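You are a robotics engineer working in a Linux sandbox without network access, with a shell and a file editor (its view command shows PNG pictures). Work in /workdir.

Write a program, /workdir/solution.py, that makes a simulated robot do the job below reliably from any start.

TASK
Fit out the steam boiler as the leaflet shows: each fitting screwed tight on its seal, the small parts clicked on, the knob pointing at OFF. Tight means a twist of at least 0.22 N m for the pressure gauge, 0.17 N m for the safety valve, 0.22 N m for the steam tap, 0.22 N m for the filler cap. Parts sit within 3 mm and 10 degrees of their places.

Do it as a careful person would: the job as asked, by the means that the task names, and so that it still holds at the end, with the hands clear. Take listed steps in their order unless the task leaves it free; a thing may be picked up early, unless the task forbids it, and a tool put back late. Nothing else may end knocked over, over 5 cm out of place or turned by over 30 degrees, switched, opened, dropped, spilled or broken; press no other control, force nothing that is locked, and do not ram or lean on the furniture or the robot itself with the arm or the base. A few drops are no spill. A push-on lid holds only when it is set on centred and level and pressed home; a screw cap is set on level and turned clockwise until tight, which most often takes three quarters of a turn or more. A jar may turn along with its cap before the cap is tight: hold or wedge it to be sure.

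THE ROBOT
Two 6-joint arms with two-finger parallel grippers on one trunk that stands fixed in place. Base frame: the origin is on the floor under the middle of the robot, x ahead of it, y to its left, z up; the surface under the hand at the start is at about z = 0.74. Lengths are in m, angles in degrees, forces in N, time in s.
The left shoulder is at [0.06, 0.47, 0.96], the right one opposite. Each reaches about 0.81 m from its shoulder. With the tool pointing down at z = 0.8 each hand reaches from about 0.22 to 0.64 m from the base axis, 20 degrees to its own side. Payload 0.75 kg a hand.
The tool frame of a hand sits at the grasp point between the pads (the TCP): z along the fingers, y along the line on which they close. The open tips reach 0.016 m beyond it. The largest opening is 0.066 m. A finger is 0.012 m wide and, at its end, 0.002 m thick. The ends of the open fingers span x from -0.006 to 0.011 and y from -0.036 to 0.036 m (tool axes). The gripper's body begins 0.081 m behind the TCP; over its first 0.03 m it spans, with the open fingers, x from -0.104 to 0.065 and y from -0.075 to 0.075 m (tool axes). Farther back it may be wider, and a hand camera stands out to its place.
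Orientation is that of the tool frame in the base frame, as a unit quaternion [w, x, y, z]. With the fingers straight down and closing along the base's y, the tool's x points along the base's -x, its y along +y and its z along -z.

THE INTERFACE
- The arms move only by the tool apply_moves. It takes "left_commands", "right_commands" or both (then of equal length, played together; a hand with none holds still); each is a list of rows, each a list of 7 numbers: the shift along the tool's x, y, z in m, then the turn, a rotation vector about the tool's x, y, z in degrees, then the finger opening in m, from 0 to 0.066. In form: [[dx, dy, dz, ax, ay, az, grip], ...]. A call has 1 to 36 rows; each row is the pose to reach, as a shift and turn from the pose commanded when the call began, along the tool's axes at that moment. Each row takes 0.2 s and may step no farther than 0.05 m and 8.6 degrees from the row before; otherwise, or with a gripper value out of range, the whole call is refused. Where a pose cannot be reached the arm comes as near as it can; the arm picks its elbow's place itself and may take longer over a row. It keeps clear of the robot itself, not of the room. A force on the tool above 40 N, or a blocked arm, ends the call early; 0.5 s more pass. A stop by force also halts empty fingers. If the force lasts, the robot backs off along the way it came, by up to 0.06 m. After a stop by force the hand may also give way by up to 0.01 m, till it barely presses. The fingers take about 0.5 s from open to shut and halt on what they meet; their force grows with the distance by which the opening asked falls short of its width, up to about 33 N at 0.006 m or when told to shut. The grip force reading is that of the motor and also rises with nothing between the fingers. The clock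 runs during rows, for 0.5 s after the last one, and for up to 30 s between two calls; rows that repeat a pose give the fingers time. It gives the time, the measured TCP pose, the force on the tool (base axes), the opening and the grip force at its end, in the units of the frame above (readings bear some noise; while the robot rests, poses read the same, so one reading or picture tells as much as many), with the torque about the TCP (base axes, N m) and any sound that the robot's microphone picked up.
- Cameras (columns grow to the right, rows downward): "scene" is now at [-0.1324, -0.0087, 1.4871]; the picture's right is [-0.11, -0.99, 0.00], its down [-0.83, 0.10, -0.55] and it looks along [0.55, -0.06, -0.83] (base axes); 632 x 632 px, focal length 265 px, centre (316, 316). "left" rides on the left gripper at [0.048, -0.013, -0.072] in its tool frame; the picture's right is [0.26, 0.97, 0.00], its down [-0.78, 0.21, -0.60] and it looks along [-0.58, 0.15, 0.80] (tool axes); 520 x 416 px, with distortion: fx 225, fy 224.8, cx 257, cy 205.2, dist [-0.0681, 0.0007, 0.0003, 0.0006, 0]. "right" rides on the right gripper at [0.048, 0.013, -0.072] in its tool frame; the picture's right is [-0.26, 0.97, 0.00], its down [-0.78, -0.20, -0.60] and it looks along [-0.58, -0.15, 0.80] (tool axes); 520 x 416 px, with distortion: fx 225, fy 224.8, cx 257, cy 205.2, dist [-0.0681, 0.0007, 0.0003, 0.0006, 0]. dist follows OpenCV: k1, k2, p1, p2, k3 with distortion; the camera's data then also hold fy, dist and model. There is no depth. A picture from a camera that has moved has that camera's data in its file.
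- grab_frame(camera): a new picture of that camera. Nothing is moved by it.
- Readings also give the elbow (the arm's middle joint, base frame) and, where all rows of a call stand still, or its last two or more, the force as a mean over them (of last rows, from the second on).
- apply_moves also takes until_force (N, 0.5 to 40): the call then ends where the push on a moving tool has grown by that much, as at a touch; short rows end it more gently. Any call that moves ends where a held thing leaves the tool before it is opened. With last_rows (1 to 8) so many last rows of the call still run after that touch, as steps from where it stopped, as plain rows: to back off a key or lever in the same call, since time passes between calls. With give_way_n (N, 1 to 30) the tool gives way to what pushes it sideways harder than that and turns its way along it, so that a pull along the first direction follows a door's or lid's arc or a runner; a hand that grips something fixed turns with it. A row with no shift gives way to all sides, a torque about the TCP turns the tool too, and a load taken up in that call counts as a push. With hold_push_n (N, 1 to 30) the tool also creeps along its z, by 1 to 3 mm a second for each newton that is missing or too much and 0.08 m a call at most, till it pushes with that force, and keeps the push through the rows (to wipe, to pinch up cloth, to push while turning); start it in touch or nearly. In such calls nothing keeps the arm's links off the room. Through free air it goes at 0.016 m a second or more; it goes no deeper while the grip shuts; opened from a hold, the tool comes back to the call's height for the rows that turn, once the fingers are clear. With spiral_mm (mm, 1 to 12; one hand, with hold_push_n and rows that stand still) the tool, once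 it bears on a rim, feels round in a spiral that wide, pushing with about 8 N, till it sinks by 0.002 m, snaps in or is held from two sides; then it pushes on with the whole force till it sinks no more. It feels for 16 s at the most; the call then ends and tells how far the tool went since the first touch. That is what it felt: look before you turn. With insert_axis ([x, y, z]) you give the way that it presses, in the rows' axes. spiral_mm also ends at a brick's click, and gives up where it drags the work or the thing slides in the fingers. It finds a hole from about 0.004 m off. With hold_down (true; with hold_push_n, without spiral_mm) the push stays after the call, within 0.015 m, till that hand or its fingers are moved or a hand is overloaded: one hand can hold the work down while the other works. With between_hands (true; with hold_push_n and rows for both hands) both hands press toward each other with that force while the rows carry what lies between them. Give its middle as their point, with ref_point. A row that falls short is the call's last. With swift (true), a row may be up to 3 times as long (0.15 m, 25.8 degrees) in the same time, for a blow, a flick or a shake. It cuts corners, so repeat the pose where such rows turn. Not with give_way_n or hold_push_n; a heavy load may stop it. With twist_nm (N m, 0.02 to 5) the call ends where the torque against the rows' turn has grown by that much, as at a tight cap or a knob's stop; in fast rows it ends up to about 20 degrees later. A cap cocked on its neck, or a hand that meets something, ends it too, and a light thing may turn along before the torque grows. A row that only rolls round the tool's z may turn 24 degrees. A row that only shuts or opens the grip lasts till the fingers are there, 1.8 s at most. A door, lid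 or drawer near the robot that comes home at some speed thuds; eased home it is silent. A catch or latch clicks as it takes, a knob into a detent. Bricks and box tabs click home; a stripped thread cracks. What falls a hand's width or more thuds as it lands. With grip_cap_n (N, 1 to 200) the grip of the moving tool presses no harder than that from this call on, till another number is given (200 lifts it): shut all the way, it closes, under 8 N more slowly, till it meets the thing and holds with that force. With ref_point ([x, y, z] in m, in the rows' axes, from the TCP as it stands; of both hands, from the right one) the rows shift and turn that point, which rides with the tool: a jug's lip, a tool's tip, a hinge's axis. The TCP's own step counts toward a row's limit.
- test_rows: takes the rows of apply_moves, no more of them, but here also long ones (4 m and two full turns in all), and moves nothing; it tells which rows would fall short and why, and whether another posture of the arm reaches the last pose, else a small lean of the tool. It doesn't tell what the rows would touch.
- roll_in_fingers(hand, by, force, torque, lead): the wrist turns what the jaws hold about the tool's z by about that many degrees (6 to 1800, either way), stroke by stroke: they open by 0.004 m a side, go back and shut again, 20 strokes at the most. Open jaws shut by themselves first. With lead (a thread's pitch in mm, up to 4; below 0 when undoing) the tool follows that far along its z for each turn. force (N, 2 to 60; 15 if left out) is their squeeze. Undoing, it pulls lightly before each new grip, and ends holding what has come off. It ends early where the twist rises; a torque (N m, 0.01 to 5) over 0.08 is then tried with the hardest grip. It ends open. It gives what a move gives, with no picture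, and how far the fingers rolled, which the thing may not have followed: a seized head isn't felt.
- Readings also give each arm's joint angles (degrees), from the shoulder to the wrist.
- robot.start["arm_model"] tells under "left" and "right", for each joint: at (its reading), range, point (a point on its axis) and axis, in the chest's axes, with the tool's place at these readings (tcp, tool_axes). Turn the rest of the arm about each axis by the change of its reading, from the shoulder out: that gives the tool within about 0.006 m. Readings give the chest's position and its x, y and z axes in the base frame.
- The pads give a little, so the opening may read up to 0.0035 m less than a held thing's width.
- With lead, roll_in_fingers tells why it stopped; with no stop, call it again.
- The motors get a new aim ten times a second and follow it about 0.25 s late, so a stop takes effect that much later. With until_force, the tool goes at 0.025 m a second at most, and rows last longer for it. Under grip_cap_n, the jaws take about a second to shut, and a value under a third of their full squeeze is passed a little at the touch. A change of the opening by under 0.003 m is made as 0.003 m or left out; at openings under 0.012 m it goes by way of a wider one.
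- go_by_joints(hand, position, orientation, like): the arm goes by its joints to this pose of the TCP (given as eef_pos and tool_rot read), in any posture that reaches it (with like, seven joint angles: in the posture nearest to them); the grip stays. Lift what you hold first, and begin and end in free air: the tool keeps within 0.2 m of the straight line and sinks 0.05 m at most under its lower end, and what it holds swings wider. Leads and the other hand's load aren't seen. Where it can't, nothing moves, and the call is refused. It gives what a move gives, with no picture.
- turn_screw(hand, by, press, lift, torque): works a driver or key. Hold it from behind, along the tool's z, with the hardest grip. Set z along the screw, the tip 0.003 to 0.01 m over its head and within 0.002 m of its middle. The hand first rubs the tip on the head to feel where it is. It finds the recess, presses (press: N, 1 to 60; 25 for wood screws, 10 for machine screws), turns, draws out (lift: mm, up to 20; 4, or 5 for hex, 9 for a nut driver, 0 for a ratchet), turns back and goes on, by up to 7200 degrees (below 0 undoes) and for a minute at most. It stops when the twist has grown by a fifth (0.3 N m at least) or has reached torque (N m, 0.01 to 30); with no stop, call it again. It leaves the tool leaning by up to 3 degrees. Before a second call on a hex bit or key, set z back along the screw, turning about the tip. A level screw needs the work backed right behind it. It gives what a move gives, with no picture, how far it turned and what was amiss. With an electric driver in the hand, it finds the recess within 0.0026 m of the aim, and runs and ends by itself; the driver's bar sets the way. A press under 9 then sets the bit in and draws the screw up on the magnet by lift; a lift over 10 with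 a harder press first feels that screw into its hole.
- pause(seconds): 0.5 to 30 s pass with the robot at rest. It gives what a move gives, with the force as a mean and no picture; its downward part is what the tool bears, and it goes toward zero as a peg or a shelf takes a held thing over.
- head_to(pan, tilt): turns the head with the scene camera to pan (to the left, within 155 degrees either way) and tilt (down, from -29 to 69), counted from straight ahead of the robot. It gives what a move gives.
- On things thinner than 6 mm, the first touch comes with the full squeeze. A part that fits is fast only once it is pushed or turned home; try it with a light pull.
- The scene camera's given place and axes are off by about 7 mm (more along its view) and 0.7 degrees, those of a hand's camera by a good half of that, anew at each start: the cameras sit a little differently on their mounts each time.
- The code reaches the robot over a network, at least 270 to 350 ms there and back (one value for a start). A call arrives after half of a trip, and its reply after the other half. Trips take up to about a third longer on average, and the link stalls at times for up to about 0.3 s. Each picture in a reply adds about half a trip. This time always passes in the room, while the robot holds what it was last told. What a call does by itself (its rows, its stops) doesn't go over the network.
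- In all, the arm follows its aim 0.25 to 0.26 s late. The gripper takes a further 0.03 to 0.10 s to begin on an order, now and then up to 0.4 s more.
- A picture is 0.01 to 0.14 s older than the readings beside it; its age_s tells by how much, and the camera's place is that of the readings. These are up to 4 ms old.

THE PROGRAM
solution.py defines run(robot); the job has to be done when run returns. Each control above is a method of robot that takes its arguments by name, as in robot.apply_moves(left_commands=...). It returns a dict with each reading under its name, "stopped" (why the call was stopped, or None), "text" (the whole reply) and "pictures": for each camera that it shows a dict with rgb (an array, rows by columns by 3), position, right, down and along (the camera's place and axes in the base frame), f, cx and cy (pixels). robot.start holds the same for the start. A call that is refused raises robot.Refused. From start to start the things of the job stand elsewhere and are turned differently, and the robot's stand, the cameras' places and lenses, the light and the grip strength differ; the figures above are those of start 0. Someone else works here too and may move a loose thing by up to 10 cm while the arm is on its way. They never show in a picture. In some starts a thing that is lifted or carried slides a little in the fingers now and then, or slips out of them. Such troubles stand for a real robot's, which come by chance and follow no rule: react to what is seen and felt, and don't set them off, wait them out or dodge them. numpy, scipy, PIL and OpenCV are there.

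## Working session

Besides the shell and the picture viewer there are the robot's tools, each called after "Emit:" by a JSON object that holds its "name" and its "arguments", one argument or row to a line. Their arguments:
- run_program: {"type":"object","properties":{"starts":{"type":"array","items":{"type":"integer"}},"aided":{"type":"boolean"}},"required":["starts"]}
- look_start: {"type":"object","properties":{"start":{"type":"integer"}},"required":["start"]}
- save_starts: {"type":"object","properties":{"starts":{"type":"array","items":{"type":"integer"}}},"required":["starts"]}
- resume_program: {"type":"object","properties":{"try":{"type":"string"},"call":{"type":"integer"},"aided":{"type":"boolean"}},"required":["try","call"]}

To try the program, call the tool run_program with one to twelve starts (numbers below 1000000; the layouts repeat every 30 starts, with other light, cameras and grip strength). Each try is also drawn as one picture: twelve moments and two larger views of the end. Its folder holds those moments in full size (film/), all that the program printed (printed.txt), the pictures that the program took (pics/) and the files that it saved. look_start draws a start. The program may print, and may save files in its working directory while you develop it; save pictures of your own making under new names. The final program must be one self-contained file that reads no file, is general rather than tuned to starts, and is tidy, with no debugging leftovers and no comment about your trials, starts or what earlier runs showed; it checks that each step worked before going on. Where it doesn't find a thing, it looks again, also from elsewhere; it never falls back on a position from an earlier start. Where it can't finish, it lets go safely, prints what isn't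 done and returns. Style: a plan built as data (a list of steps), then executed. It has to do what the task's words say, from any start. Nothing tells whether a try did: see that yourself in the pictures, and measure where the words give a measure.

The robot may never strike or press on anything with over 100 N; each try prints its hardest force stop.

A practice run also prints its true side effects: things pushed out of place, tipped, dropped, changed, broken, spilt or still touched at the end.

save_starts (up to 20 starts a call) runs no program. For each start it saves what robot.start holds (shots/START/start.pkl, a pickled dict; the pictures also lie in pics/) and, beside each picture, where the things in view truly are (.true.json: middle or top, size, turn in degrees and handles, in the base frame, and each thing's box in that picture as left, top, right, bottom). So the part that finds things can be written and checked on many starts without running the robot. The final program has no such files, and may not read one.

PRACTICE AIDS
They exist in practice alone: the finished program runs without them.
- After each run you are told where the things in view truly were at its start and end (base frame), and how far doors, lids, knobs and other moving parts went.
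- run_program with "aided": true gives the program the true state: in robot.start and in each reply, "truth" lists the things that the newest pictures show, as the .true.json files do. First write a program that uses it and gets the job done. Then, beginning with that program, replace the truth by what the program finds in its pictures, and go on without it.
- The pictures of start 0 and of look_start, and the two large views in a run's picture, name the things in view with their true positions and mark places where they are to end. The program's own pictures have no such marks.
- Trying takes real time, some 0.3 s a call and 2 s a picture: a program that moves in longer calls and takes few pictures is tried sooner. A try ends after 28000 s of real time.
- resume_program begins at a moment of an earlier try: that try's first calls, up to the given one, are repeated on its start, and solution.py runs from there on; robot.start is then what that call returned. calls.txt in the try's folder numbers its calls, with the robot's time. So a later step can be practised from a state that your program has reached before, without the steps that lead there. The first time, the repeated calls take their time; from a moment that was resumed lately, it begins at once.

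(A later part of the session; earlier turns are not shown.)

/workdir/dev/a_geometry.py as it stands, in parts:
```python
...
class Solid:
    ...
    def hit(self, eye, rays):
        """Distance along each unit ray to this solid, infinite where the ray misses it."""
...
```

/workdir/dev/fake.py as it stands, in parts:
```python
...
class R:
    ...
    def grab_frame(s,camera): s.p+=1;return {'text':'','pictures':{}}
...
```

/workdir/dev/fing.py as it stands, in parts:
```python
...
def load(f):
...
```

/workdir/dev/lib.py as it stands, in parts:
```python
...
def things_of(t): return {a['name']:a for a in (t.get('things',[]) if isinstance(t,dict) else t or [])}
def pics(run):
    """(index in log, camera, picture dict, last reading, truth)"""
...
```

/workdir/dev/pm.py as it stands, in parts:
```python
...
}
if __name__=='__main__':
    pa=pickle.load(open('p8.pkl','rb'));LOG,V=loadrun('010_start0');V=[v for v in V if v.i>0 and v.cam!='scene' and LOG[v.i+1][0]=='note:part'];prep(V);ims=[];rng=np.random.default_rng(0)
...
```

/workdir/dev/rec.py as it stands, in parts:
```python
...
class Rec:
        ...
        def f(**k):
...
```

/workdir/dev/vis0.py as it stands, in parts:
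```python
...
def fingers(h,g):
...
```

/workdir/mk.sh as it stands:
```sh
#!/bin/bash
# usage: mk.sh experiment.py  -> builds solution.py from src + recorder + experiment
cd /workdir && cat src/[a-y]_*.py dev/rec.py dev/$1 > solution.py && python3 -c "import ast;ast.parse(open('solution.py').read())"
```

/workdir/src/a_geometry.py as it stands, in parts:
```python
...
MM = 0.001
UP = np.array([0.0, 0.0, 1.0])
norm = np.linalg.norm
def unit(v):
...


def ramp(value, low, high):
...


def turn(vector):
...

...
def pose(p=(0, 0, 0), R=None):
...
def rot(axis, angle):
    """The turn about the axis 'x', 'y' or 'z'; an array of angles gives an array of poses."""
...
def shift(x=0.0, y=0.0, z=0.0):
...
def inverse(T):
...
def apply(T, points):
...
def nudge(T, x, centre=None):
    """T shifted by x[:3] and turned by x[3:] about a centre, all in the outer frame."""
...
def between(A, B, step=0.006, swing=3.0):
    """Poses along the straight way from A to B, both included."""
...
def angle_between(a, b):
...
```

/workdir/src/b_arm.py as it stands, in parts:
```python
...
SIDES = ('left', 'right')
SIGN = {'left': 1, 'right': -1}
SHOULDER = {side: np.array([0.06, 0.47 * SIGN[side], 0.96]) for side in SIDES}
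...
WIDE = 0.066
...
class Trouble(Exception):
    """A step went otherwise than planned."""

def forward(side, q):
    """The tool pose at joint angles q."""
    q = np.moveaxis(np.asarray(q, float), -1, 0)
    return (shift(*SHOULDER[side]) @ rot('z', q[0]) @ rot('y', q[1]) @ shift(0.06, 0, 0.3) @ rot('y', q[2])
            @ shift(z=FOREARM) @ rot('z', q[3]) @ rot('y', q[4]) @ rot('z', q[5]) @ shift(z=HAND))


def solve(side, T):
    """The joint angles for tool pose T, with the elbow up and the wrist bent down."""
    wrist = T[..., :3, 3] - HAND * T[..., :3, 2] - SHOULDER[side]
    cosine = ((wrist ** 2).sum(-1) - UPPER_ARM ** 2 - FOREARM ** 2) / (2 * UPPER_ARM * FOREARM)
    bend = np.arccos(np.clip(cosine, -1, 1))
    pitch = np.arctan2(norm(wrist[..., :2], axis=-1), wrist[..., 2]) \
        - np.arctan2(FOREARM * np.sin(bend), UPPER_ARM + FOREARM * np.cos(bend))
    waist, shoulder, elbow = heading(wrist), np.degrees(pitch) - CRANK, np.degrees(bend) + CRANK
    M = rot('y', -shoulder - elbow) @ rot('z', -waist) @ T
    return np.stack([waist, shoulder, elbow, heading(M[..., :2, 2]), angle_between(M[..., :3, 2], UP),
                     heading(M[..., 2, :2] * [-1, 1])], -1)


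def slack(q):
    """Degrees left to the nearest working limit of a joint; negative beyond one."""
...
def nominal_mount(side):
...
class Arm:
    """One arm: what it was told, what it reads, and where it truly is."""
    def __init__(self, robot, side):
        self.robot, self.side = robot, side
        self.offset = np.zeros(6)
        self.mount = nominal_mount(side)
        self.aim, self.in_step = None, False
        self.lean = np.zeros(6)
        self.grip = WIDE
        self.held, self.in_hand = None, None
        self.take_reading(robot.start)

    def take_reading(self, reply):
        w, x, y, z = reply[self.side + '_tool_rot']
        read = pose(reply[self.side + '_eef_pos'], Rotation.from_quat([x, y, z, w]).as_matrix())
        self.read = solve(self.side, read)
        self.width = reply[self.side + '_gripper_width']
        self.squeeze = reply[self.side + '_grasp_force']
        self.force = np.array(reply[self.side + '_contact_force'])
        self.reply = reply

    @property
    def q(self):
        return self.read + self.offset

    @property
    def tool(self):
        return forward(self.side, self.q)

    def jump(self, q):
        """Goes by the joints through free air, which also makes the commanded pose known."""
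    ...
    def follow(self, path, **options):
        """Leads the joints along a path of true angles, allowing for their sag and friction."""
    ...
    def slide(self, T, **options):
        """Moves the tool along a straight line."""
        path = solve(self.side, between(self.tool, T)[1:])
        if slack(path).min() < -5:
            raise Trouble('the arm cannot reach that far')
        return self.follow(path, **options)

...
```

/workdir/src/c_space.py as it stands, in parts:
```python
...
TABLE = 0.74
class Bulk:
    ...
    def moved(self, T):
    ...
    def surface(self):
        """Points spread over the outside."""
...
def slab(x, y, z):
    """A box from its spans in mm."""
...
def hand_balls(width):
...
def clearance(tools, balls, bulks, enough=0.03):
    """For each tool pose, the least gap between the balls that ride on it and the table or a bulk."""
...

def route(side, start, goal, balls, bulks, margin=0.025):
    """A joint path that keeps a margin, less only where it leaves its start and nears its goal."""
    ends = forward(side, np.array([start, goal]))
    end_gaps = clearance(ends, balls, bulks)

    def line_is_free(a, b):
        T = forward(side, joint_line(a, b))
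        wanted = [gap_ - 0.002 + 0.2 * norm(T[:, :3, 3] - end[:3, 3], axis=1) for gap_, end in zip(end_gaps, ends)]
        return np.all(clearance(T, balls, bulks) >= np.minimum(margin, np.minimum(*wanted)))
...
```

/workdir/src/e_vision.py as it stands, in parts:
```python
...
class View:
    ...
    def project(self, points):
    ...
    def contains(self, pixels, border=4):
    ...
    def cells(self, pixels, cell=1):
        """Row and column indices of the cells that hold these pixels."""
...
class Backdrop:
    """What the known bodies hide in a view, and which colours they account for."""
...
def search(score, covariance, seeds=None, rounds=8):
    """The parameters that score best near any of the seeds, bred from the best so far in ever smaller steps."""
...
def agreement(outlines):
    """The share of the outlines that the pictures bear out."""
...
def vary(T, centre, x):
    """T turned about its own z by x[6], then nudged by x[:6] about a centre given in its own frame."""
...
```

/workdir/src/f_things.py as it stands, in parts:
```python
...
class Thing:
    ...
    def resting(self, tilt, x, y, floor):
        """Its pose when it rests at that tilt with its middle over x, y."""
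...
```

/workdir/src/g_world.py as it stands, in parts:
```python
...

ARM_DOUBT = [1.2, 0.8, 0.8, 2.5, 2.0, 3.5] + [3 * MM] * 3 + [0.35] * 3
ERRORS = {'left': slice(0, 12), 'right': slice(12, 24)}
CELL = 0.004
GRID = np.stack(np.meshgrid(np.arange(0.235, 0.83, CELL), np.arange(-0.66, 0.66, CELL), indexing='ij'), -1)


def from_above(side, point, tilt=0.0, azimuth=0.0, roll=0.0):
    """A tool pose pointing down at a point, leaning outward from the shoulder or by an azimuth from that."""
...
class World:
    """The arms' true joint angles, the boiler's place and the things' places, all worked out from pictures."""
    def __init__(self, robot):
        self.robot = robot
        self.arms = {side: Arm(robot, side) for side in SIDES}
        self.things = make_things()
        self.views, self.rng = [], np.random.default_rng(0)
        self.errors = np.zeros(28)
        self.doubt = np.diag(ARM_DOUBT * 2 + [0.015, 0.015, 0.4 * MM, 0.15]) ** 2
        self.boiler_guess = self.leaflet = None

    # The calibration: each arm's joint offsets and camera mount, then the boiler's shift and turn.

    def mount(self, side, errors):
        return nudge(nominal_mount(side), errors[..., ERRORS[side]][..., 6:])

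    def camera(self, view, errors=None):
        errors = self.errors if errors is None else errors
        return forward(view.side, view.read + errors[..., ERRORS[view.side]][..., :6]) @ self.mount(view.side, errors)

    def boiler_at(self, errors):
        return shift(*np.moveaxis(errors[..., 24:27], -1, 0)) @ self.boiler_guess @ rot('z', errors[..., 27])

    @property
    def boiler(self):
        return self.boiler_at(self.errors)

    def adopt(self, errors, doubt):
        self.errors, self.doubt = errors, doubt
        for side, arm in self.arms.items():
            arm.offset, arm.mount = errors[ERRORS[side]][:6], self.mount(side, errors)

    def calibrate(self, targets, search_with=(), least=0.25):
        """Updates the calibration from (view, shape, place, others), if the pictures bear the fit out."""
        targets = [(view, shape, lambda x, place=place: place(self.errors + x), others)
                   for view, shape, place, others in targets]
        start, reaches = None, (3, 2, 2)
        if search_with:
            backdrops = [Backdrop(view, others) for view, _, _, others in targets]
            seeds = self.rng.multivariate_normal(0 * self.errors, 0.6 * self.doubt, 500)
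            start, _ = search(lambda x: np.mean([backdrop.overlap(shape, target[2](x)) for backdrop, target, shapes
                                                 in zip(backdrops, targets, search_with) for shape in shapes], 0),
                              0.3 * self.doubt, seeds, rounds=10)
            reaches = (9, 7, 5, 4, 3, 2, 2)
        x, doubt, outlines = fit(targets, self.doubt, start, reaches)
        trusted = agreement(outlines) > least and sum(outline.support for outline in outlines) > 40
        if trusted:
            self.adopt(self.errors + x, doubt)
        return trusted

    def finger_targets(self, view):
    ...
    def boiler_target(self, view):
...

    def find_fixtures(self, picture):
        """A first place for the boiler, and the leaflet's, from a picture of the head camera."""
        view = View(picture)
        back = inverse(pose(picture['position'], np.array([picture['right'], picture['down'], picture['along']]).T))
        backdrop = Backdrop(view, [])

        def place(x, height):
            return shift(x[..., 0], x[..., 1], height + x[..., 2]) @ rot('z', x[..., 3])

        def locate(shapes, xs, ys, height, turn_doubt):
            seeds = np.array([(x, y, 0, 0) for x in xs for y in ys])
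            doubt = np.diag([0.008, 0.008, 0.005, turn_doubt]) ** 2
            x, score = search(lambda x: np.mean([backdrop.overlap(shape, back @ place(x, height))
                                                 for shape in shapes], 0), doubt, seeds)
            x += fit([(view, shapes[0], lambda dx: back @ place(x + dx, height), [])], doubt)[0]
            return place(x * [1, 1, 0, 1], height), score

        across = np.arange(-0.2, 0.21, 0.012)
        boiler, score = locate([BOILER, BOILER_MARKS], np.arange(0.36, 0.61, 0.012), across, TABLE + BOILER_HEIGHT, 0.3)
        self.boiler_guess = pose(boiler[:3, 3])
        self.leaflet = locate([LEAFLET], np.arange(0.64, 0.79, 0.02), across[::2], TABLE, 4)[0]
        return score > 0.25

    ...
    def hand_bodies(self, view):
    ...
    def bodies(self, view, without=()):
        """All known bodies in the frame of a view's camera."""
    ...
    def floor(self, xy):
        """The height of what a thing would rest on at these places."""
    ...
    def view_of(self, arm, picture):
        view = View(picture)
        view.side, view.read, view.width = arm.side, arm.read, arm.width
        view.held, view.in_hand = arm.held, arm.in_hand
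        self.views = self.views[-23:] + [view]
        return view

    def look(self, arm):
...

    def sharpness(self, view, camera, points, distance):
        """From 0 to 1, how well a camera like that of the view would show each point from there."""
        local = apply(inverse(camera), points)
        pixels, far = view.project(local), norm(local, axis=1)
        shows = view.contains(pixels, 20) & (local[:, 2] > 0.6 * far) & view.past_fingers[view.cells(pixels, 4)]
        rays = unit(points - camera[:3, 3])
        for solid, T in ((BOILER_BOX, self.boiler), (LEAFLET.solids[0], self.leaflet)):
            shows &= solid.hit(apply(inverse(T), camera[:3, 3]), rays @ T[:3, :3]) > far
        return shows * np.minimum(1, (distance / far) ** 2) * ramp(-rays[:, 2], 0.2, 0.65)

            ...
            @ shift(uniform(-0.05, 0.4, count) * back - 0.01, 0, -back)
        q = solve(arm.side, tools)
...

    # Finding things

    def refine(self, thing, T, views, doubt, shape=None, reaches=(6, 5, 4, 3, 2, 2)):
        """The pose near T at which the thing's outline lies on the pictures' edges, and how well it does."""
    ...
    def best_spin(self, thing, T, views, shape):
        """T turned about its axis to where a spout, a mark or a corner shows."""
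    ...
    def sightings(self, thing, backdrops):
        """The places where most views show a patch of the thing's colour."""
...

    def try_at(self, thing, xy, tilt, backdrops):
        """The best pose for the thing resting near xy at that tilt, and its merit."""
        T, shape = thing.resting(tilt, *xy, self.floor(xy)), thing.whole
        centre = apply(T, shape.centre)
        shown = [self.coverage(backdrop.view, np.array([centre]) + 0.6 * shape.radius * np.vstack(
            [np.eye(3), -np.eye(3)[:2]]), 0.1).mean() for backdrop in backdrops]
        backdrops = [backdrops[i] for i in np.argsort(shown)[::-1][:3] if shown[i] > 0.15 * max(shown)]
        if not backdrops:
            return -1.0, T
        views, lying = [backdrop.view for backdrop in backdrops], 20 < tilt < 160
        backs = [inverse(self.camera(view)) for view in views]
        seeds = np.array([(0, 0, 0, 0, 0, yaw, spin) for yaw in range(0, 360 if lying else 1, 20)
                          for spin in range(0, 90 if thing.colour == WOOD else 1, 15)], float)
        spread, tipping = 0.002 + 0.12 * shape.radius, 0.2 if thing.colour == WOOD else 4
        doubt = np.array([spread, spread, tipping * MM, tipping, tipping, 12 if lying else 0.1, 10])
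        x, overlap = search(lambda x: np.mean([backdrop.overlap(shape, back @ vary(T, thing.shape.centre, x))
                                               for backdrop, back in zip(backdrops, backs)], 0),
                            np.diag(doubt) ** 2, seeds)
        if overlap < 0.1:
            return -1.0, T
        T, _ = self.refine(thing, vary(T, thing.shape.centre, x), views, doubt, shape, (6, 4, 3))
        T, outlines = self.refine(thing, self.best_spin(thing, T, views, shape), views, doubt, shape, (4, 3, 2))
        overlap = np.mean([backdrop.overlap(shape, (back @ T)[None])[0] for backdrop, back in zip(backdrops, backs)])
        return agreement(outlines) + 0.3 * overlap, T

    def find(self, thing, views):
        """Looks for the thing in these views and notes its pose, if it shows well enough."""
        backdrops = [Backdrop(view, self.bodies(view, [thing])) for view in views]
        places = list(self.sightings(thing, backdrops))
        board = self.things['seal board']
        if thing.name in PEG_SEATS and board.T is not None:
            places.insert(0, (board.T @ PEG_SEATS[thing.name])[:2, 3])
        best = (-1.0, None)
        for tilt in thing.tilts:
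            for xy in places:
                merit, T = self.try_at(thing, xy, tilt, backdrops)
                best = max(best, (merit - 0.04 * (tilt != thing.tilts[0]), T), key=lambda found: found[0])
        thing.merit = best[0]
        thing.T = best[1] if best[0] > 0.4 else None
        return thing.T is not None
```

View /workdir/dev/m.png

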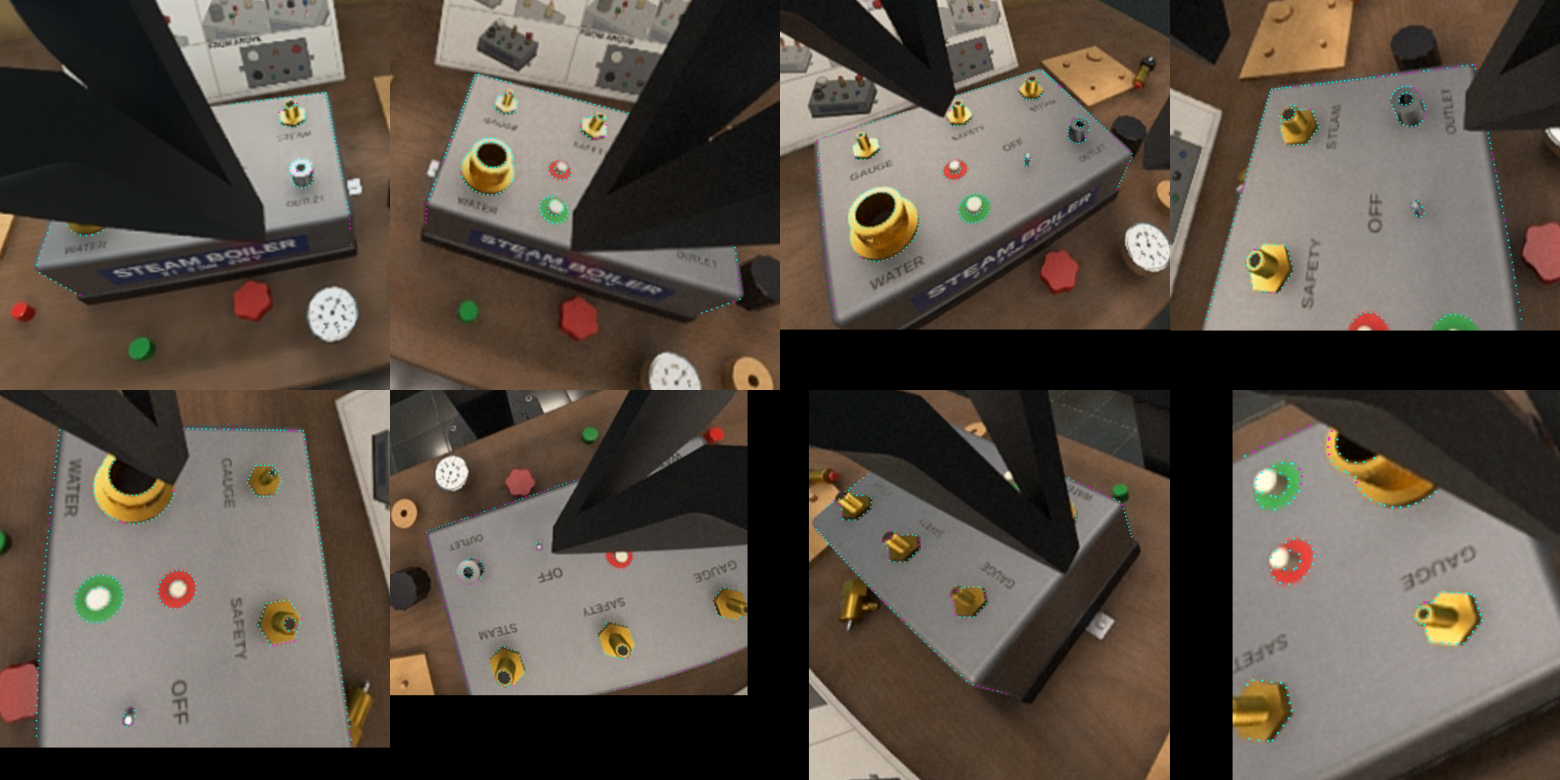

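```bash
cd /workdir/dev; python3 - <<'E'
from lib import *
np.set_printoptions(precision=4)
for n in (0,1,2,3,31):
    s=pickle.load(open(f'../shots/{n}/start.pkl','rb'));m=s['arm_model']
    print(n,s['chest position'],s['chest axes'][0],s['pictures']['scene']['position'],s['head pan, tilt'])
    for h in SIDES:
        j=m[h]['joints'] if 'joints' in m[h] else m[h];print('  ',h,j[0] if isinstance(j,list) else str(j)[:200])
    a=Arm(type('R',(),{'start':s}),'left');print('  ',a.read,s['left_joint angles'])
    th=things_of(json.load(open(f'../shots/{n}/pics/000_scene.true.json')));print('  ',[(k,t['centre'],t['yaw']) for k,t in th.items() if k in('leaflet','stopper stand')])
E
cat ../runs/009_start1/calls.txt | head -5; ls ../runs/009_start1
```

```text
0 [-0.0001, 0.0002, 0.9599] [1.0, 0.0004, 0.0] [-0.1324 -0.0087  1.4871] [-6.6, 56.4]
   left {'at': [59.55, 7.67, 0.0, 76.9, 0.08, 96.04, 59.48], 'range': [[-175.0, 175.0], [-104.0, 70.0], [0.0, 0.0], [2.0, 178.0], [-175.0, 175.0], [-105.0, 126.0], [-175.0, 175.0]], 'point': [[0.06, 0.47, -0.
   right {'at': [60.11, 14.61, 0.0, 66.52, 0.07, 99.5, 60.06], 'range': [[-175.0, 175.0], [-104.0, 70.0], [0.0, 0.0], [2.0, 178.0], [-175.0, 175.0], [-105.0, 126.0], [-175.0, 175.0]], 'point': [[0.06, -0.47, -
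   [-59.5432   7.5057  77.0626  -0.0643  96.0011 -59.5496] [59.6, 7.7, 0.0, 76.9, 0.1, 96.0, 59.5]
   [('stopper stand', [0.305, -0.205, 0.75], -90.0)]
1 [0.0, -0.0, 0.9599] [1.0, 0.0004, 0.0] [-0.1287  0.0093  1.4915] [6.8, 53.1]
   left {'at': [49.83, 5.44, 0.01, 78.94, -0.01, 96.36, 49.8], 'range': [[-175.0, 175.0], [-104.0, 70.0], [0.0, 0.0], [2.0, 178.0], [-175.0, 175.0], [-105.0, 126.0], [-175.0, 175.0]], 'point': [[0.06, 0.47, -
   right {'at': [60.63, 18.6, 0.0, 59.43, 0.03, 102.65, 60.59], 'range': [[-175.0, 175.0], [-104.0, 70.0], [0.0, 0.0], [2.0, 178.0], [-175.0, 175.0], [-105.0, 126.0], [-175.0, 175.0]], 'point': [[0.06, -0.47, 
   [-49.8525   5.3346  79.0488   0.0192  96.3501 -49.8505] [49.8, 5.4, 0.0, 78.9, 0.0, 96.4, 49.8]
   [('stopper stand', [0.355, -0.155, 0.75], -90.0)]
2 [0.0001, -0.0001, 0.96] [1.0, 0.0, 0.0] [-0.124  -0.0069  1.4974] [-4.8, 49.0]
   left {'at': [55.78, 36.15, 0.0, 46.09, 0.14, 98.79, 55.65], 'range': [[-175.0, 175.0], [-104.0, 70.0], [0.0, 0.0], [2.0, 178.0], [-175.0, 175.0], [-105.0, 126.0], [-175.0, 175.0]], 'point': [[0.06, 0.47, -
   right {'at': [39.14, 1.21, 0.0, 89.19, -0.09, 90.21, 39.01], 'range': [[-175.0, 175.0], [-104.0, 70.0], [0.0, 0.0], [2.0, 178.0], [-175.0, 175.0], [-105.0, 126.0], [-175.0, 175.0]], 'point': [[0.06, -0.47, 
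   [-55.7931  36.0292  46.2232  -0.118   98.7976 -55.6954] [55.8, 36.1, 0.0, 46.1, 0.1, 98.8, 55.7]
   [('stopper stand', [0.355, -0.255, 0.75], -90.0)]
3 [0.0001, -0.0001, 0.9602] [1.0, 0.0004, 0.0] [-0.1356 -0.0083  1.4837] [-6.6, 59.0]
   left {'at': [53.66, 25.15, 0.0, 64.26, -0.13, 91.41, 53.63], 'range': [[-175.0, 175.0], [-104.0, 70.0], [0.0, 0.0], [2.0, 178.0], [-175.0, 175.0], [-105.0, 126.0], [-175.0, 175.0]], 'point': [[0.06, 0.47, 
   right {'at': [39.6, 3.42, 0.0, 88.45, -0.06, 88.92, 39.37], 'range': [[-175.0, 175.0], [-104.0, 70.0], [0.0, 0.0], [2.0, 178.0], [-175.0, 175.0], [-105.0, 126.0], [-175.0, 175.0]], 'point': [[0.06, -0.47, -
   [-53.6565  24.9836  64.4827   0.1306  91.2913 -53.6544] [53.7, 25.2, 0.0, 64.3, -0.1, 91.4, 53.6]
   [('stopper stand', [0.355, -0.255, 0.75], -90.0)]
31 [0.0001, 0.0001, 0.9601] [1.0, 0.0004, 0.0] [-0.1308  0.0114  1.4891] [8.5, 54.8]
   left {'at': [51.21, 13.15, 0.0, 78.0, -0.03, 89.58, 51.08], 'range': [[-175.0, 175.0], [-104.0, 70.0], [0.0, 0.0], [2.0, 178.0], [-175.0, 175.0], [-105.0, 126.0], [-175.0, 175.0]], 'point': [[0.06, 0.47, -
   right {'at': [60.07, 14.11, 0.0, 66.89, 0.23, 99.69, 59.98], 'range': [[-175.0, 175.0], [-104.0, 70.0], [0.0, 0.0], [2.0, 178.0], [-175.0, 175.0], [-105.0, 126.0], [-175.0, 175.0]], 'point': [[0.06, -0.47, 
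   [-51.183   13.0446  78.0884   0.0027  89.6007 -51.0685] [51.2, 13.1, 0.0, 78.0, 0.0, 89.6, 51.1]
   [('stopper stand', [0.355, -0.155, 0.75], -90.0)]
1 1.6 s go_by_joints
2 3.7 s go_by_joints
3 4.1 s grab_frame
4 7.1 s apply_moves
5 8.3 s apply_moves
calls.txt
film
film.png
log.pkl
pics
printed.txt
solution.py
```

```bash
cd /workdir/dev; cat > t15.py <<'E'
from lib import *
class R: pass
np.set_printoptions(precision=2)
for run in sys.argv[1:]:
    LOG,P=pics(run);r=R();r.start=LOG[0][2];W=World(r);t0=time.time();TR={};W.doubt[27,27]=2;D0=W.doubt.copy()
    for a in P: TR.update(a[4])
    sc=[a for a in P if a[1]=='scene'];ok=W.find_fixtures(sc[-1][2]);W.first_views=[];good=[];ALL=[]
    for i,c,p,o,t in [a for a in P if a[1]!='scene'][:(16 if '009' in run else 60)]:
        W.arms[c].take_reading(o);v=W.view_of(W.arms[c],p);ALL.append(v)
        if i==0: W.first_views.append(v);W.calibrate(W.finger_targets(v),[[f] for f in FINGER])
        if W.calibrate([W.boiler_target(v)],[[BOILER,BOILER_MARKS]]): good.append(v)
    for mode in(0,1,2):
        d=np.sqrt(np.diag(D0));d[26]=.0004 if mode==0 else .004
        D=np.diag(np.r_[d,[1e-3 if mode==0 else .6]*2,([1e-6]*3+[1e-3]*2 if mode<2 else [.003]*3+[.4]*2)*2])**2;x0=np.r_[W.errors,np.zeros(12)]
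        def cam(v,e):
            k=30 if v.side=='left' else 35;S=pose(SHOULDER[v.side])
            return S@shift(e[...,k],e[...,k+1],e[...,k+2])@rot('x',e[...,k+3])@rot('y',e[...,k+4])@inverse(S)@W.camera(v,e)
        B=lambda e:W.boiler_at(e)@rot('x',e[...,28])@rot('y',e[...,29])
        tg=[(v,BOILER,lambda e,v=v:inverse(cam(v,e))@B(e),W.boiler_target(v)[3]) for v in good]+[t for v in W.first_views for t in W.finger_targets(v)]
        x,C,O=fit(tg,D,x0,(4,3,2,2,2));sd=np.sqrt(np.diag(C));u=np.array([1e3,1e3,1e3,1,1])
        print(run,mode,'agree %.4f'%agreement(O),'z %.1f(%.1f) yaw %.2f tilt'%(x[26]*1e3,sd[26]*1e3,x[27]),x[28:30],sd[28:30],'L',x[:3],'R',x[12:15],*((x[30:].reshape(2,5)*u).ravel().round(1),(sd[30:35]*u).round(1)) if mode==2 else ())
E
python3 t15.py 008_start0 009_start1 009_start2 009_start3 2>&1 | tail -20
```

```text
008_start0 0 agree 0.6135 z -0.4(0.3) yaw -0.15 tilt [-0.  0.] [0. 0.] L [-1.06  0.35 -0.15] R [0.54 0.01 0.21]
008_start0 1 agree 0.6133 z -1.7(0.6) yaw -0.14 tilt [-0.08  0.11] [0.04 0.05] L [-1.05  0.39 -0.  ] R [0.54 0.13 0.21]
008_start0 2 agree 0.6401 z 0.3(2.3) yaw -0.01 tilt [ 0.03 -0.15] [0.19 0.25] L [-0.76  0.05  0.04] R [ 0.31 -0.4   0.31] [-0.1 -2.4 -0.4  0.3 -0.2  0.1  2.2  0.3 -0.2  0.3] [2.9 2.1 2.5 0.2 0.3]
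009_start1 0 agree 0.6036 z -0.1(0.4) yaw -1.28 tilt [ 0. -0.] [0. 0.] L [-1.17  0.46 -0.43] R [ 0.72  0.78 -0.46]
009_start1 1 agree 0.6031 z -2.9(1.9) yaw -1.20 tilt [0.41 0.07] [0.12 0.13] L [-1.13  0.8  -0.56] R [0.64 0.83 0.02]
009_start1 2 agree 0.6108 z -1.0(2.7) yaw -1.08 tilt [ 0.38 -0.04] [0.24 0.27] L [-0.97  0.41 -0.53] R [0.55 0.43 0.29] [-0.7 -1.7 -0.4  0.2 -0.   0.4  2.   1.  -0.2 -0. ] [2.9 2.3 2.6 0.3 0.3]
009_start2 0 agree 0.5712 z -0.1(0.4) yaw 0.49 tilt [-0. -0.] [0. 0.] L [0.3  0.07 0.15] R [-0.64 -0.02 -0.11]
009_start2 1 agree 0.5755 z -3.0(1.9) yaw 0.40 tilt [-0.25 -0.21] [0.11 0.11] L [0.34 0.09 0.76] R [-0.7   0.09  0.18]
009_start2 2 agree 0.5783 z -2.5(2.7) yaw 0.40 tilt [-0.11 -0.21] [0.23 0.26] L [0.28 0.17 0.6 ] R [-0.66  0.21  0.34] [-0.   0.3 -0.   0.  -0.1 -0.3 -0.7  1.4  0.2  0.1] [2.9 2.2 2.7 0.3 0.3]
009_start3 0 agree 0.6559 z -0.1(0.4) yaw 0.08 tilt [ 0. -0.] [0. 0.] L [ 0.12  0.15 -0.37] R [ 0.14  0.25 -0.29]
009_start3 1 agree 0.6578 z -2.2(1.9) yaw 0.05 tilt [ 0.16 -0.19] [0.13 0.13] L [ 0.05  0.26 -0.17] R [0.06 0.24 0.17]
009_start3 2 agree 0.6600 z -1.6(2.7) yaw 0.01 tilt [ 0.02 -0.35] [0.24 0.28] L [-0.01  0.05 -0.03] R [0.   0.12 0.16] [ 0.   0.   0.7  0.1  0.2 -0.3 -0.4  0.2 -0.2 -0.1] [2.9 2.3 2.7 0.3 0.3]
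```

```bash
cd /workdir; python3 - <<'E'
import re
s=open('src/b_arm.py').read()
s=s.replace("        self.mount = nominal_mount(side)\n","        self.mount, self.stand = nominal_mount(side), np.eye(4)\n")
s=s.replace('''        return forward(self.side, self.q)

''','''        return self.tool_at(self.q)

    def tool_at(self, q):
        return self.stand @ forward(self.side, q)

    def joints_for(self, T):
        return solve(self.side, inverse(self.stand) @ T)

''',1)
s=s.replace("path = solve(self.side, between(self.tool, T)[1:])","path = self.joints_for(between(self.tool, T)[1:])")
open('src/b_arm.py','w').write(s)
s=open('src/c_space.py').read()
s=s.replace("def route(side, start, goal, balls, bulks, margin=0.025):","def route(arm, start, goal, balls, bulks, margin=0.025):")
a=s.index('def route');h,t=s[:a],s[a:]
t=t.replace("forward(side, ","arm.tool_at(").replace("solve(side, ","arm.joints_for(").replace("SHOULDER[side]","SHOULDER[arm.side]")
open('src/c_space.py','w').write(h+t)

s=open('src/g_world.py').read()
a=s.index('ARM_DOUBT');b=s.index('CELL = ')
s=s[:a]+'''# The unknowns of the calibration, with their usual sizes: for each arm its joint offsets, its camera's
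# mount and its footing; then the height and tilt of the robot's stand, and the boiler's shift and turn.
ARM_DOUBT = [1.0, 0.6, 0.6, 3.0, 2.0, 3.5] + [3.5 * MM] * 3 + [0.35] * 3 + [1.5 * MM] * 3 + [0.15] * 2
DOUBT = np.diag(ARM_DOUBT * 2 + [2 * MM, 0.3, 0.3, 0.012, 0.012, 1.2]) ** 2
OWN = {'left': slice(0, 17), 'right': slice(17, 34)}
'''+s[b:]
s=s.replace('''        self.errors = np.zeros(28)
        self.doubt = np.diag(ARM_DOUBT * 2 + [0.015, 0.015, 0.4 * MM, 0.15]) ** 2
''','''        self.errors, self.doubt = np.zeros(len(DOUBT)), DOUBT
        self.first_views = {}
''')
a=s.index("    # The calibration: each");b=s.index("    @property\n    def boiler(self)")
s=s[:a]+'''    # The calibration

    def mount(self, side, errors):
        return nudge(nominal_mount(side), errors[..., OWN[side]][..., 6:12])

    def stand(self, side, errors):
        zero = 0 * errors[..., :1]
        footing = nudge(np.eye(4), np.concatenate([errors[..., OWN[side]][..., 12:], zero], -1), SHOULDER[side])
        whole = np.concatenate([zero, zero, errors[..., 34:37], zero], -1)
        return nudge(np.eye(4), whole, np.array([0.45, 0, TABLE])) @ footing

    def camera(self, view, errors=None):
        errors = self.errors if errors is None else errors
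        tool = forward(view.side, view.read + errors[..., OWN[view.side]][..., :6])
        return self.stand(view.side, errors) @ tool @ self.mount(view.side, errors)

    def boiler_at(self, errors):
        return shift(errors[..., 37], errors[..., 38]) @ self.boiler_guess @ rot('z', errors[..., 39])

'''+s[b:]
s=s.replace("            arm.offset, arm.mount = errors[ERRORS[side]][:6], self.mount(side, errors)\n","            arm.offset, arm.mount, arm.stand = errors[OWN[side]][:6], self.mount(side, errors), self.stand(side, errors)\n")
s=s.replace("across, TABLE + BOILER_HEIGHT, 0.3)","across, TABLE + BOILER_HEIGHT, 1)")
a=s.index("    def sharpness");b=s.index("    # Finding things")
s=s[:a]+'''    def sharpness(self, side, camera, points, distance):
        """From 0 to 1, how well a hand's camera at that pose shows each point, past its open fingers."""
        view = self.first_views[side]
        local = apply(inverse(camera), points)
        pixels, far = view.project(local), norm(local, axis=1)
        shows = view.contains(pixels, 20) & (local[:, 2] > 0.6 * far) & view.past_fingers[view.cells(pixels, 4)]
        rays = unit(points - camera[:3, 3])
        for solid, T in ((BOILER_BOX, self.boiler), (LEAFLET.solids[0], self.leaflet)):
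            shows &= solid.hit(apply(inverse(T), camera[:3, 3]), rays @ T[:3, :3]) > far
        return shows * np.minimum(1, (distance / far) ** 2) * ramp(-rays[:, 2], 0.2, 0.65)

    def coverage(self, views, points, distance):
        return sum(self.sharpness(view.side, self.camera(view), points, distance) for view in views)

    def vantage(self, arm, points, worth, distance, bulks, unlike=()):
        """How much of what is worth seeing an empty hand's camera can show, and from which joint angles;
        postures like those of the given views count less."""
        count, uniform = 2000, self.rng.uniform
        back = uniform(0.7, 1.25, count) * distance - 0.075
        tools = from_above(arm.side, points[self.rng.choice(len(points), count, p=worth / worth.sum())],
                           uniform(0, 55, count), uniform(-130, 130, count), uniform(-180, 180, count)) \\
            @ shift(uniform(-0.05, 0.4, count) * back - 0.01, 0, -back)
        q = arm.joints_for(tools)
        usable = np.flatnonzero((slack(q) > 2) & (tools[:, 1, 3] * SIGN[arm.side] > -0.15))[:250]
        if len(usable):
            usable = usable[clearance(tools[usable], hand_balls(WIDE), bulks) > 0.022][:110]
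        gains = np.array([worth @ self.sharpness(arm.side, tools[i] @ arm.mount, points, distance) for i in usable])
        gains /= 1 + np.abs(q[usable] - arm.q).max(1) / 700
        for view in unlike:
            gains *= ramp(norm((q[usable] - view.read) * [2, 1.5, 1.5, 1, 1, 0.7], axis=1), 10, 130)
        return (gains.max(), q[usable[gains.argmax()]]) if len(gains) else (0.0, None)

'''+s[b:]
a=s.index("    def try_at");
s=s[:a]+'''    def try_at(self, thing, xy, tilt, backdrops):
        """The merit of the best pose for the thing resting near xy at that tilt, and that pose."""
        T, shape = thing.resting(tilt, *xy, self.floor(xy)), thing.whole
        probes = apply(T, shape.centre) + 0.6 * shape.radius * np.vstack([np.eye(3), -np.eye(3)[:2]])
        shown = [self.coverage([backdrop.view], probes, 0.1).mean() for backdrop in backdrops]
        backdrops = [backdrops[i] for i in np.argsort(shown)[::-1][:3] if shown[i] > 0.15 * max(shown)]
        if not backdrops:
            return 0.0, None
        views, lying = [backdrop.view for backdrop in backdrops], 20 < tilt < 160
        backs = [inverse(self.camera(view)) for view in views]

        def overlap(poses):
            return np.mean([backdrop.overlap(shape, back @ poses) for backdrop, back in zip(backdrops, backs)], 0)

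        seeds = np.array([(0, 0, 0, 0, 0, yaw, spin) for yaw in range(0, 360 if lying else 1, 20)
                          for spin in range(0, 90 if thing.colour == WOOD else 1, 15)], float)
        spread, tipping = 0.002 + 0.12 * shape.radius, 0.5 if thing.colour == WOOD else 4
        doubt = np.array([spread, spread, max(tipping, 2) * MM, tipping, tipping, 12 if lying else 0.1, 10])
        x, score = search(lambda x: overlap(vary(T, thing.shape.centre, x)), np.diag(doubt) ** 2, seeds)
        if score < 0.1:
            return 0.0, None
        T, _ = self.refine(thing, vary(T, thing.shape.centre, x), views, doubt, shape, (6, 4, 3))
        T, outlines = self.refine(thing, self.best_spin(thing, T, views, shape), views, doubt, shape, (4, 3, 2))
        return agreement(outlines) + 0.3 * overlap(T[None])[0] - 0.05 * (tilt != thing.tilts[0]), T

    def claim(self, thing, backdrops):
        """The merit of the thing's likeliest pose in these views, and that pose."""
        places, board = list(self.sightings(thing, backdrops)), self.things['seal board']
        if thing.name in PEG_SEATS and board.T is not None:
            places.insert(0, (board.T @ PEG_SEATS[thing.name])[:2, 3])
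        best = (0.0, None)
        for tilt in thing.tilts:
            for xy in places:
                if best[0] < SURE:
                    best = max(best, self.try_at(thing, xy, tilt, backdrops), key=lambda found: found[0])
        return best

    def identify(self, views):
        """Places the things that are not yet placed: first the boards, then whichever shows best."""
        missing = [thing for thing in self.things.values() if thing.T is None]
        for group in ([t for t in missing if t.colour == WOOD], [t for t in missing if t.colour != WOOD]):
            claims = {}
            while group:
                if len(claims) < len(group):
                    backdrops = [Backdrop(view, self.bodies(view)) for view in views]
                    claims.update({thing: self.claim(thing, backdrops) for thing in group if thing not in claims})
                winner = max(group, key=lambda thing: claims[thing][0])
                for thing in group: thing.merit = claims[thing][0]
                if claims[winner][0] < LIKELY:
                    break
                winner.T = claims.pop(winner)[1]
                group.remove(winner)
                claims = {thing: (merit, T) for thing, (merit, T) in claims.items() if T is None or norm(
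                    apply(T, thing.shape.centre) - winner.centre) > 0.7 * (thing.shape.radius + winner.shape.radius)}
'''
s=s.replace("CELL = 0.004\n","CELL = 0.004\nLIKELY, SURE = 0.45, 0.78\n")
s=s.replace('''    def find_fixtures''','''    def calibrate_mount(self, view):
        """Fits the camera's mount to the open fingers in its picture."""
        self.first_views[view.side] = view
        found = self.calibrate(self.finger_targets(view), [[finger] for finger in FINGER])
        clear = np.isinf(Backdrop(view, self.hand_bodies(view)).distance)
        view.past_fingers = cv2.erode(clear.astype(np.uint8), np.ones((7, 7))) > 0
        return found

    def calibrate_on_boiler(self, view, searching=False):
        view.shows_boiler = self.calibrate([self.boiler_target(view)], [[BOILER, BOILER_MARKS]] * searching)
        return view.shows_boiler

    def calibrate_afresh(self, views):
        """Solves for the whole calibration from all these views at once."""
        targets = [self.boiler_target(view) for view in views if view.shows_boiler]
        targets += [target for view in views for target in self.finger_targets(view)]
        errors, doubt, _ = fit(targets, DOUBT, self.errors, (4, 3, 2, 2))
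        self.adopt(errors, doubt)

    def find_fixtures''')
s=s.replace("self.views = self.views[-23:] + [view]","self.views = self.views[-29:] + [view]")
open('src/g_world.py','w').write(s)
E
cat > src/h_moves.py <<'E'


# ---------------------------------------------------------------------------- getting about and looking round

UNKNOWN_CLUTTER = slab((230, 900), (-700, 700), (740, 815))
SURVEY_POINTS = GRID[::7, ::7].reshape(-1, 2)


class Mover(World):
    """Moves one arm at a time, while the other waits aside."""

    def rest_posture(self, side):
        return solve(side, from_above(side, [0.30, 0.42 * SIGN[side], 1.06]))

    def balls(self, arm):
        balls = hand_balls(max(arm.grip, arm.width))
        if arm.held is None:
            return balls
        points = np.vstack([bulk.moved(arm.in_hand).surface() for bulk in arm.held.bulks])
        return np.vstack([balls, np.c_[points, np.full(len(points), 0.002)]])

    def go(self, arm, q, bulks=None):
        """Takes an arm to these joint angles by a free way."""
        for other in self.arms.values():
            if other is not arm and np.abs(other.q - self.rest_posture(other.side))[:3].max() > 12:
                self.travel(other, self.rest_posture(other.side), bulks)
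        self.travel(arm, q, bulks)

    def travel(self, arm, q, bulks):
        bulks = self.bulks() if bulks is None else bulks
        if not arm.in_step:
            arm.jump(arm.q)
        for margin in (0.028, 0.015, 0.006):
            path = route(arm, arm.q, q, self.balls(arm), bulks, margin)
            if path is not None:
                break
        else:
            raise Trouble(f'no free way for the {arm.side} arm')
        if not arm.follow(path[1:], pace=0.9 if margin > 0.02 else 0.5):
            raise Trouble(f'the {arm.side} arm was stopped on its way')

    def sweep(self, arm, points, worth, views, distance, most, bulks):
        """Takes pictures of those points that the views so far show least, while that pays."""
        for _ in range(most):
            wanted = worth * 0.3 ** self.coverage(views, points, distance)
            gain, q = self.vantage(arm, points, wanted, distance, bulks)
            if gain < 0.02 * worth.sum():
                return
            self.go(arm, q, bulks)
            views.append(self.look(arm))
            self.calibrate_on_boiler(views[-1])

    def survey(self):
        """Calibrates both arms on the boiler and finds what lies on the table."""
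        views = [self.view_of(arm, self.robot.start['pictures'][side]) for side, arm in self.arms.items()]
        for view in views:
            self.calibrate_mount(view)
        for side, arm in self.arms.items():
            arm.jump(self.rest_posture(side))
        if not self.find_fixtures(self.robot.grab_frame(camera='scene')['pictures']['scene']):
            raise Trouble('the boiler is not in sight')
        for view in views:
            self.calibrate_on_boiler(view, searching=True)
        table = np.c_[SURVEY_POINTS, self.floor(SURVEY_POINTS) + 0.015]
        for side, arm in self.arms.items():
            own = [view for view in views if view.side == side and view.shows_boiler]
            for distance in (0.3, 0.24, 0.22, 0.2, 0.2, 0.24, 0.24):
                if len(own) < 5:
                    marks, bulks = apply(self.boiler, BOILER_MARKS.centres), self.bulks() + [UNKNOWN_CLUTTER]
                    self.go(arm, self.vantage(arm, marks + 0.005 * UP, np.ones(len(marks)), distance, bulks, own)[1], bulks)
                    views.append(self.look(arm))
                    own += [views[-1]] * self.calibrate_on_boiler(views[-1], searching=len(own) < 4)
            if len(own) < 4:
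                raise Trouble(f'the {side} camera cannot make out the boiler')
            worth = ramp(table[:, 1] * SIGN[side], -0.08, 0.02) * (norm(table - SHOULDER[side], axis=1) < 0.8) \
                * (table[:, 2] < 0.8) * (LEAFLET_BULK.moved(self.leaflet).distance(table) > 0.02)
            self.sweep(arm, table, worth * ramp(np.abs(table[:, 1]), 0.7, 0.55), views, 0.3, 7, bulks)
        self.calibrate_afresh(views)
        self.identify(views)
E
cat > dev/e6.py <<'E'
def align_truth(W,tr):
    P=[(th.centre,np.array(tr[k]['centre'])) for n,th in W.things.items() for k in [n.replace('blue stopper','blue outlet stopper').replace(' lens',' lamp lens')] if th.T is not None and k in tr and n!='steam tap']
    a,b=np.array(P).transpose(1,0,2);k=norm(a-b,axis=1)<0.025
    for i in range(2):
        A,B=a[k,:2]-a[k,:2].mean(0),b[k,:2]-b[k,:2].mean(0);ang=np.degrees(np.arctan2((B[:,0]*A[:,1]-B[:,1]*A[:,0]).sum(),(A*B).sum()))
        E=shift(*a[k,:2].mean(0))@rot('z',ang)@shift(*-b[k,:2].mean(0));k=norm(apply(E,b)-a,axis=1)<0.007
    return E
def report(W,tr):
    E=align_truth(W,tr);out=[];err=[]
    for n,th in W.things.items():
        t=tr.get(n.replace('blue stopper','blue outlet stopper').replace(' lens',' lamp lens'))
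        if th.T is None or t is None: out.append((n,'none' if th.T is None else 'notruth',t is not None,round(th.merit,2)));continue
        e=(th.centre-apply(E,np.array(t['centre'])))*1e3;dt=angle_between(th.T[:3,2],UP)-t['tilt'];err.append(e)
        if norm(e)>(9 if 'tap' in n or 'board' in n else 4) or abs(dt)>10 or th.merit<0.55: out.append((n,e.round().tolist(),round(dt),round(th.merit,2)))
    print('med',np.median(np.abs(err),0).round(1),out)
def main(robot):
    W=Mover(robot);t=time.process_time()
    try: W.survey()
    finally: pickle.dump(robot.truth,open('truth.pkl','wb'))
    print('sim %.0f cpu %.0f views %d'%(robot.time,time.process_time()-t,len(W.views)),end=' ');report(W,robot.truth)
E
./mk.sh e6.py; cd dev; cat > t13.py <<'E'
from lib import *
exec(open('e6.py').read())
class R: pass
def replay(run,n=40):
    LOG,P=pics(run);r=R();r.start=LOG[0][2];W=Mover(r);TR={}
    for a in P: TR.update(a[4])
    ok=W.find_fixtures([a for a in P if a[1]=='scene'][1][2]);cnt={'left':0,'right':0}
    for i,c,p,o,t in [a for a in P if a[1]!='scene'][:n]:
        W.arms[c].take_reading(o);v=W.view_of(W.arms[c],p)
        if i==0: W.calibrate_mount(v)
        cnt[c]+=W.calibrate_on_boiler(v,cnt[c]<4)
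    W.calibrate_afresh(W.views);return W,TR
if __name__=='__main__':
  for run in sys.argv[1:]:
    t0=time.time();W,TR=replay(run);t1=time.time();W.identify(W.views);print(run,'%.0f %.0f'%(t1-t0,time.time()-t1),end=' ');report(W,TR)
E
python3 t13.py 009_start1 009_start2 009_start3
```

```text
Traceback (most recent call last):
  File "/workdir/dev/t13.py", line 15, in <module>
    t0=time.time();W,TR=replay(run);t1=time.time();W.identify(W.views);print(run,'%.0f %.0f'%(t1-t0,time.time()-t1),end=' ');report(W,TR)
                        ~~~~~~^^^^^
  File "/workdir/dev/t13.py", line 11, in replay
    cnt[c]+=W.calibrate_on_boiler(v,cnt[c]<4)
            ~~~~~~~~~~~~~~~~~~~~~^^^^^^^^^^^^
  File "<string>", line 966, in calibrate_on_boiler
TypeError: can't multiply sequence by non-int of type 'numpy.bool'
```

```bash
cd /workdir; sed -i 's/trusted = agreement(outlines) > least and sum(outline.support for outline in outlines) > 40/trusted = bool(agreement(outlines) > least and sum(outline.support for outline in outlines) > 40)/' src/g_world.py; ./mk.sh e6.py; cd dev; python3 t13.py 009_start1 009_start2 009_start3; wc -l ../src/*
```

```text
009_start1 5 18 med [0.4 0.6 2.4] [('fitting board', [2.0, -1.0, -10.0], 2, np.float64(0.86)), ('black seal', 'none', True, np.float64(0.34)), ('pressure gauge', [-7.0, -0.0, -3.0], 16, np.float64(0.66)), ('steam tap', [-2.0, 3.0, -0.0], 4, np.float64(0.52))]
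009_start2 6 21 med [0.4 0.6 2.4] [('black seal', 'none', True, np.float64(0.34)), ('pressure gauge', [4.0, 1.0, -7.0], 8, np.float64(0.49)), ('red handwheel', [-0.0, -6.0, -4.0], 3, np.float64(0.9))]
009_start3 5 10 med [0.6 1.  2.2] [('black seal', 'none', True, np.float64(0.36))]
  102 ../src/a_geometry.py
  172 ../src/b_arm.py
  128 ../src/c_space.py
  128 ../src/d_solids.py
  208 ../src/e_vision.py
  132 ../src/f_things.py
  295 ../src/g_world.py
   79 ../src/h_moves.py
 1244 total
```

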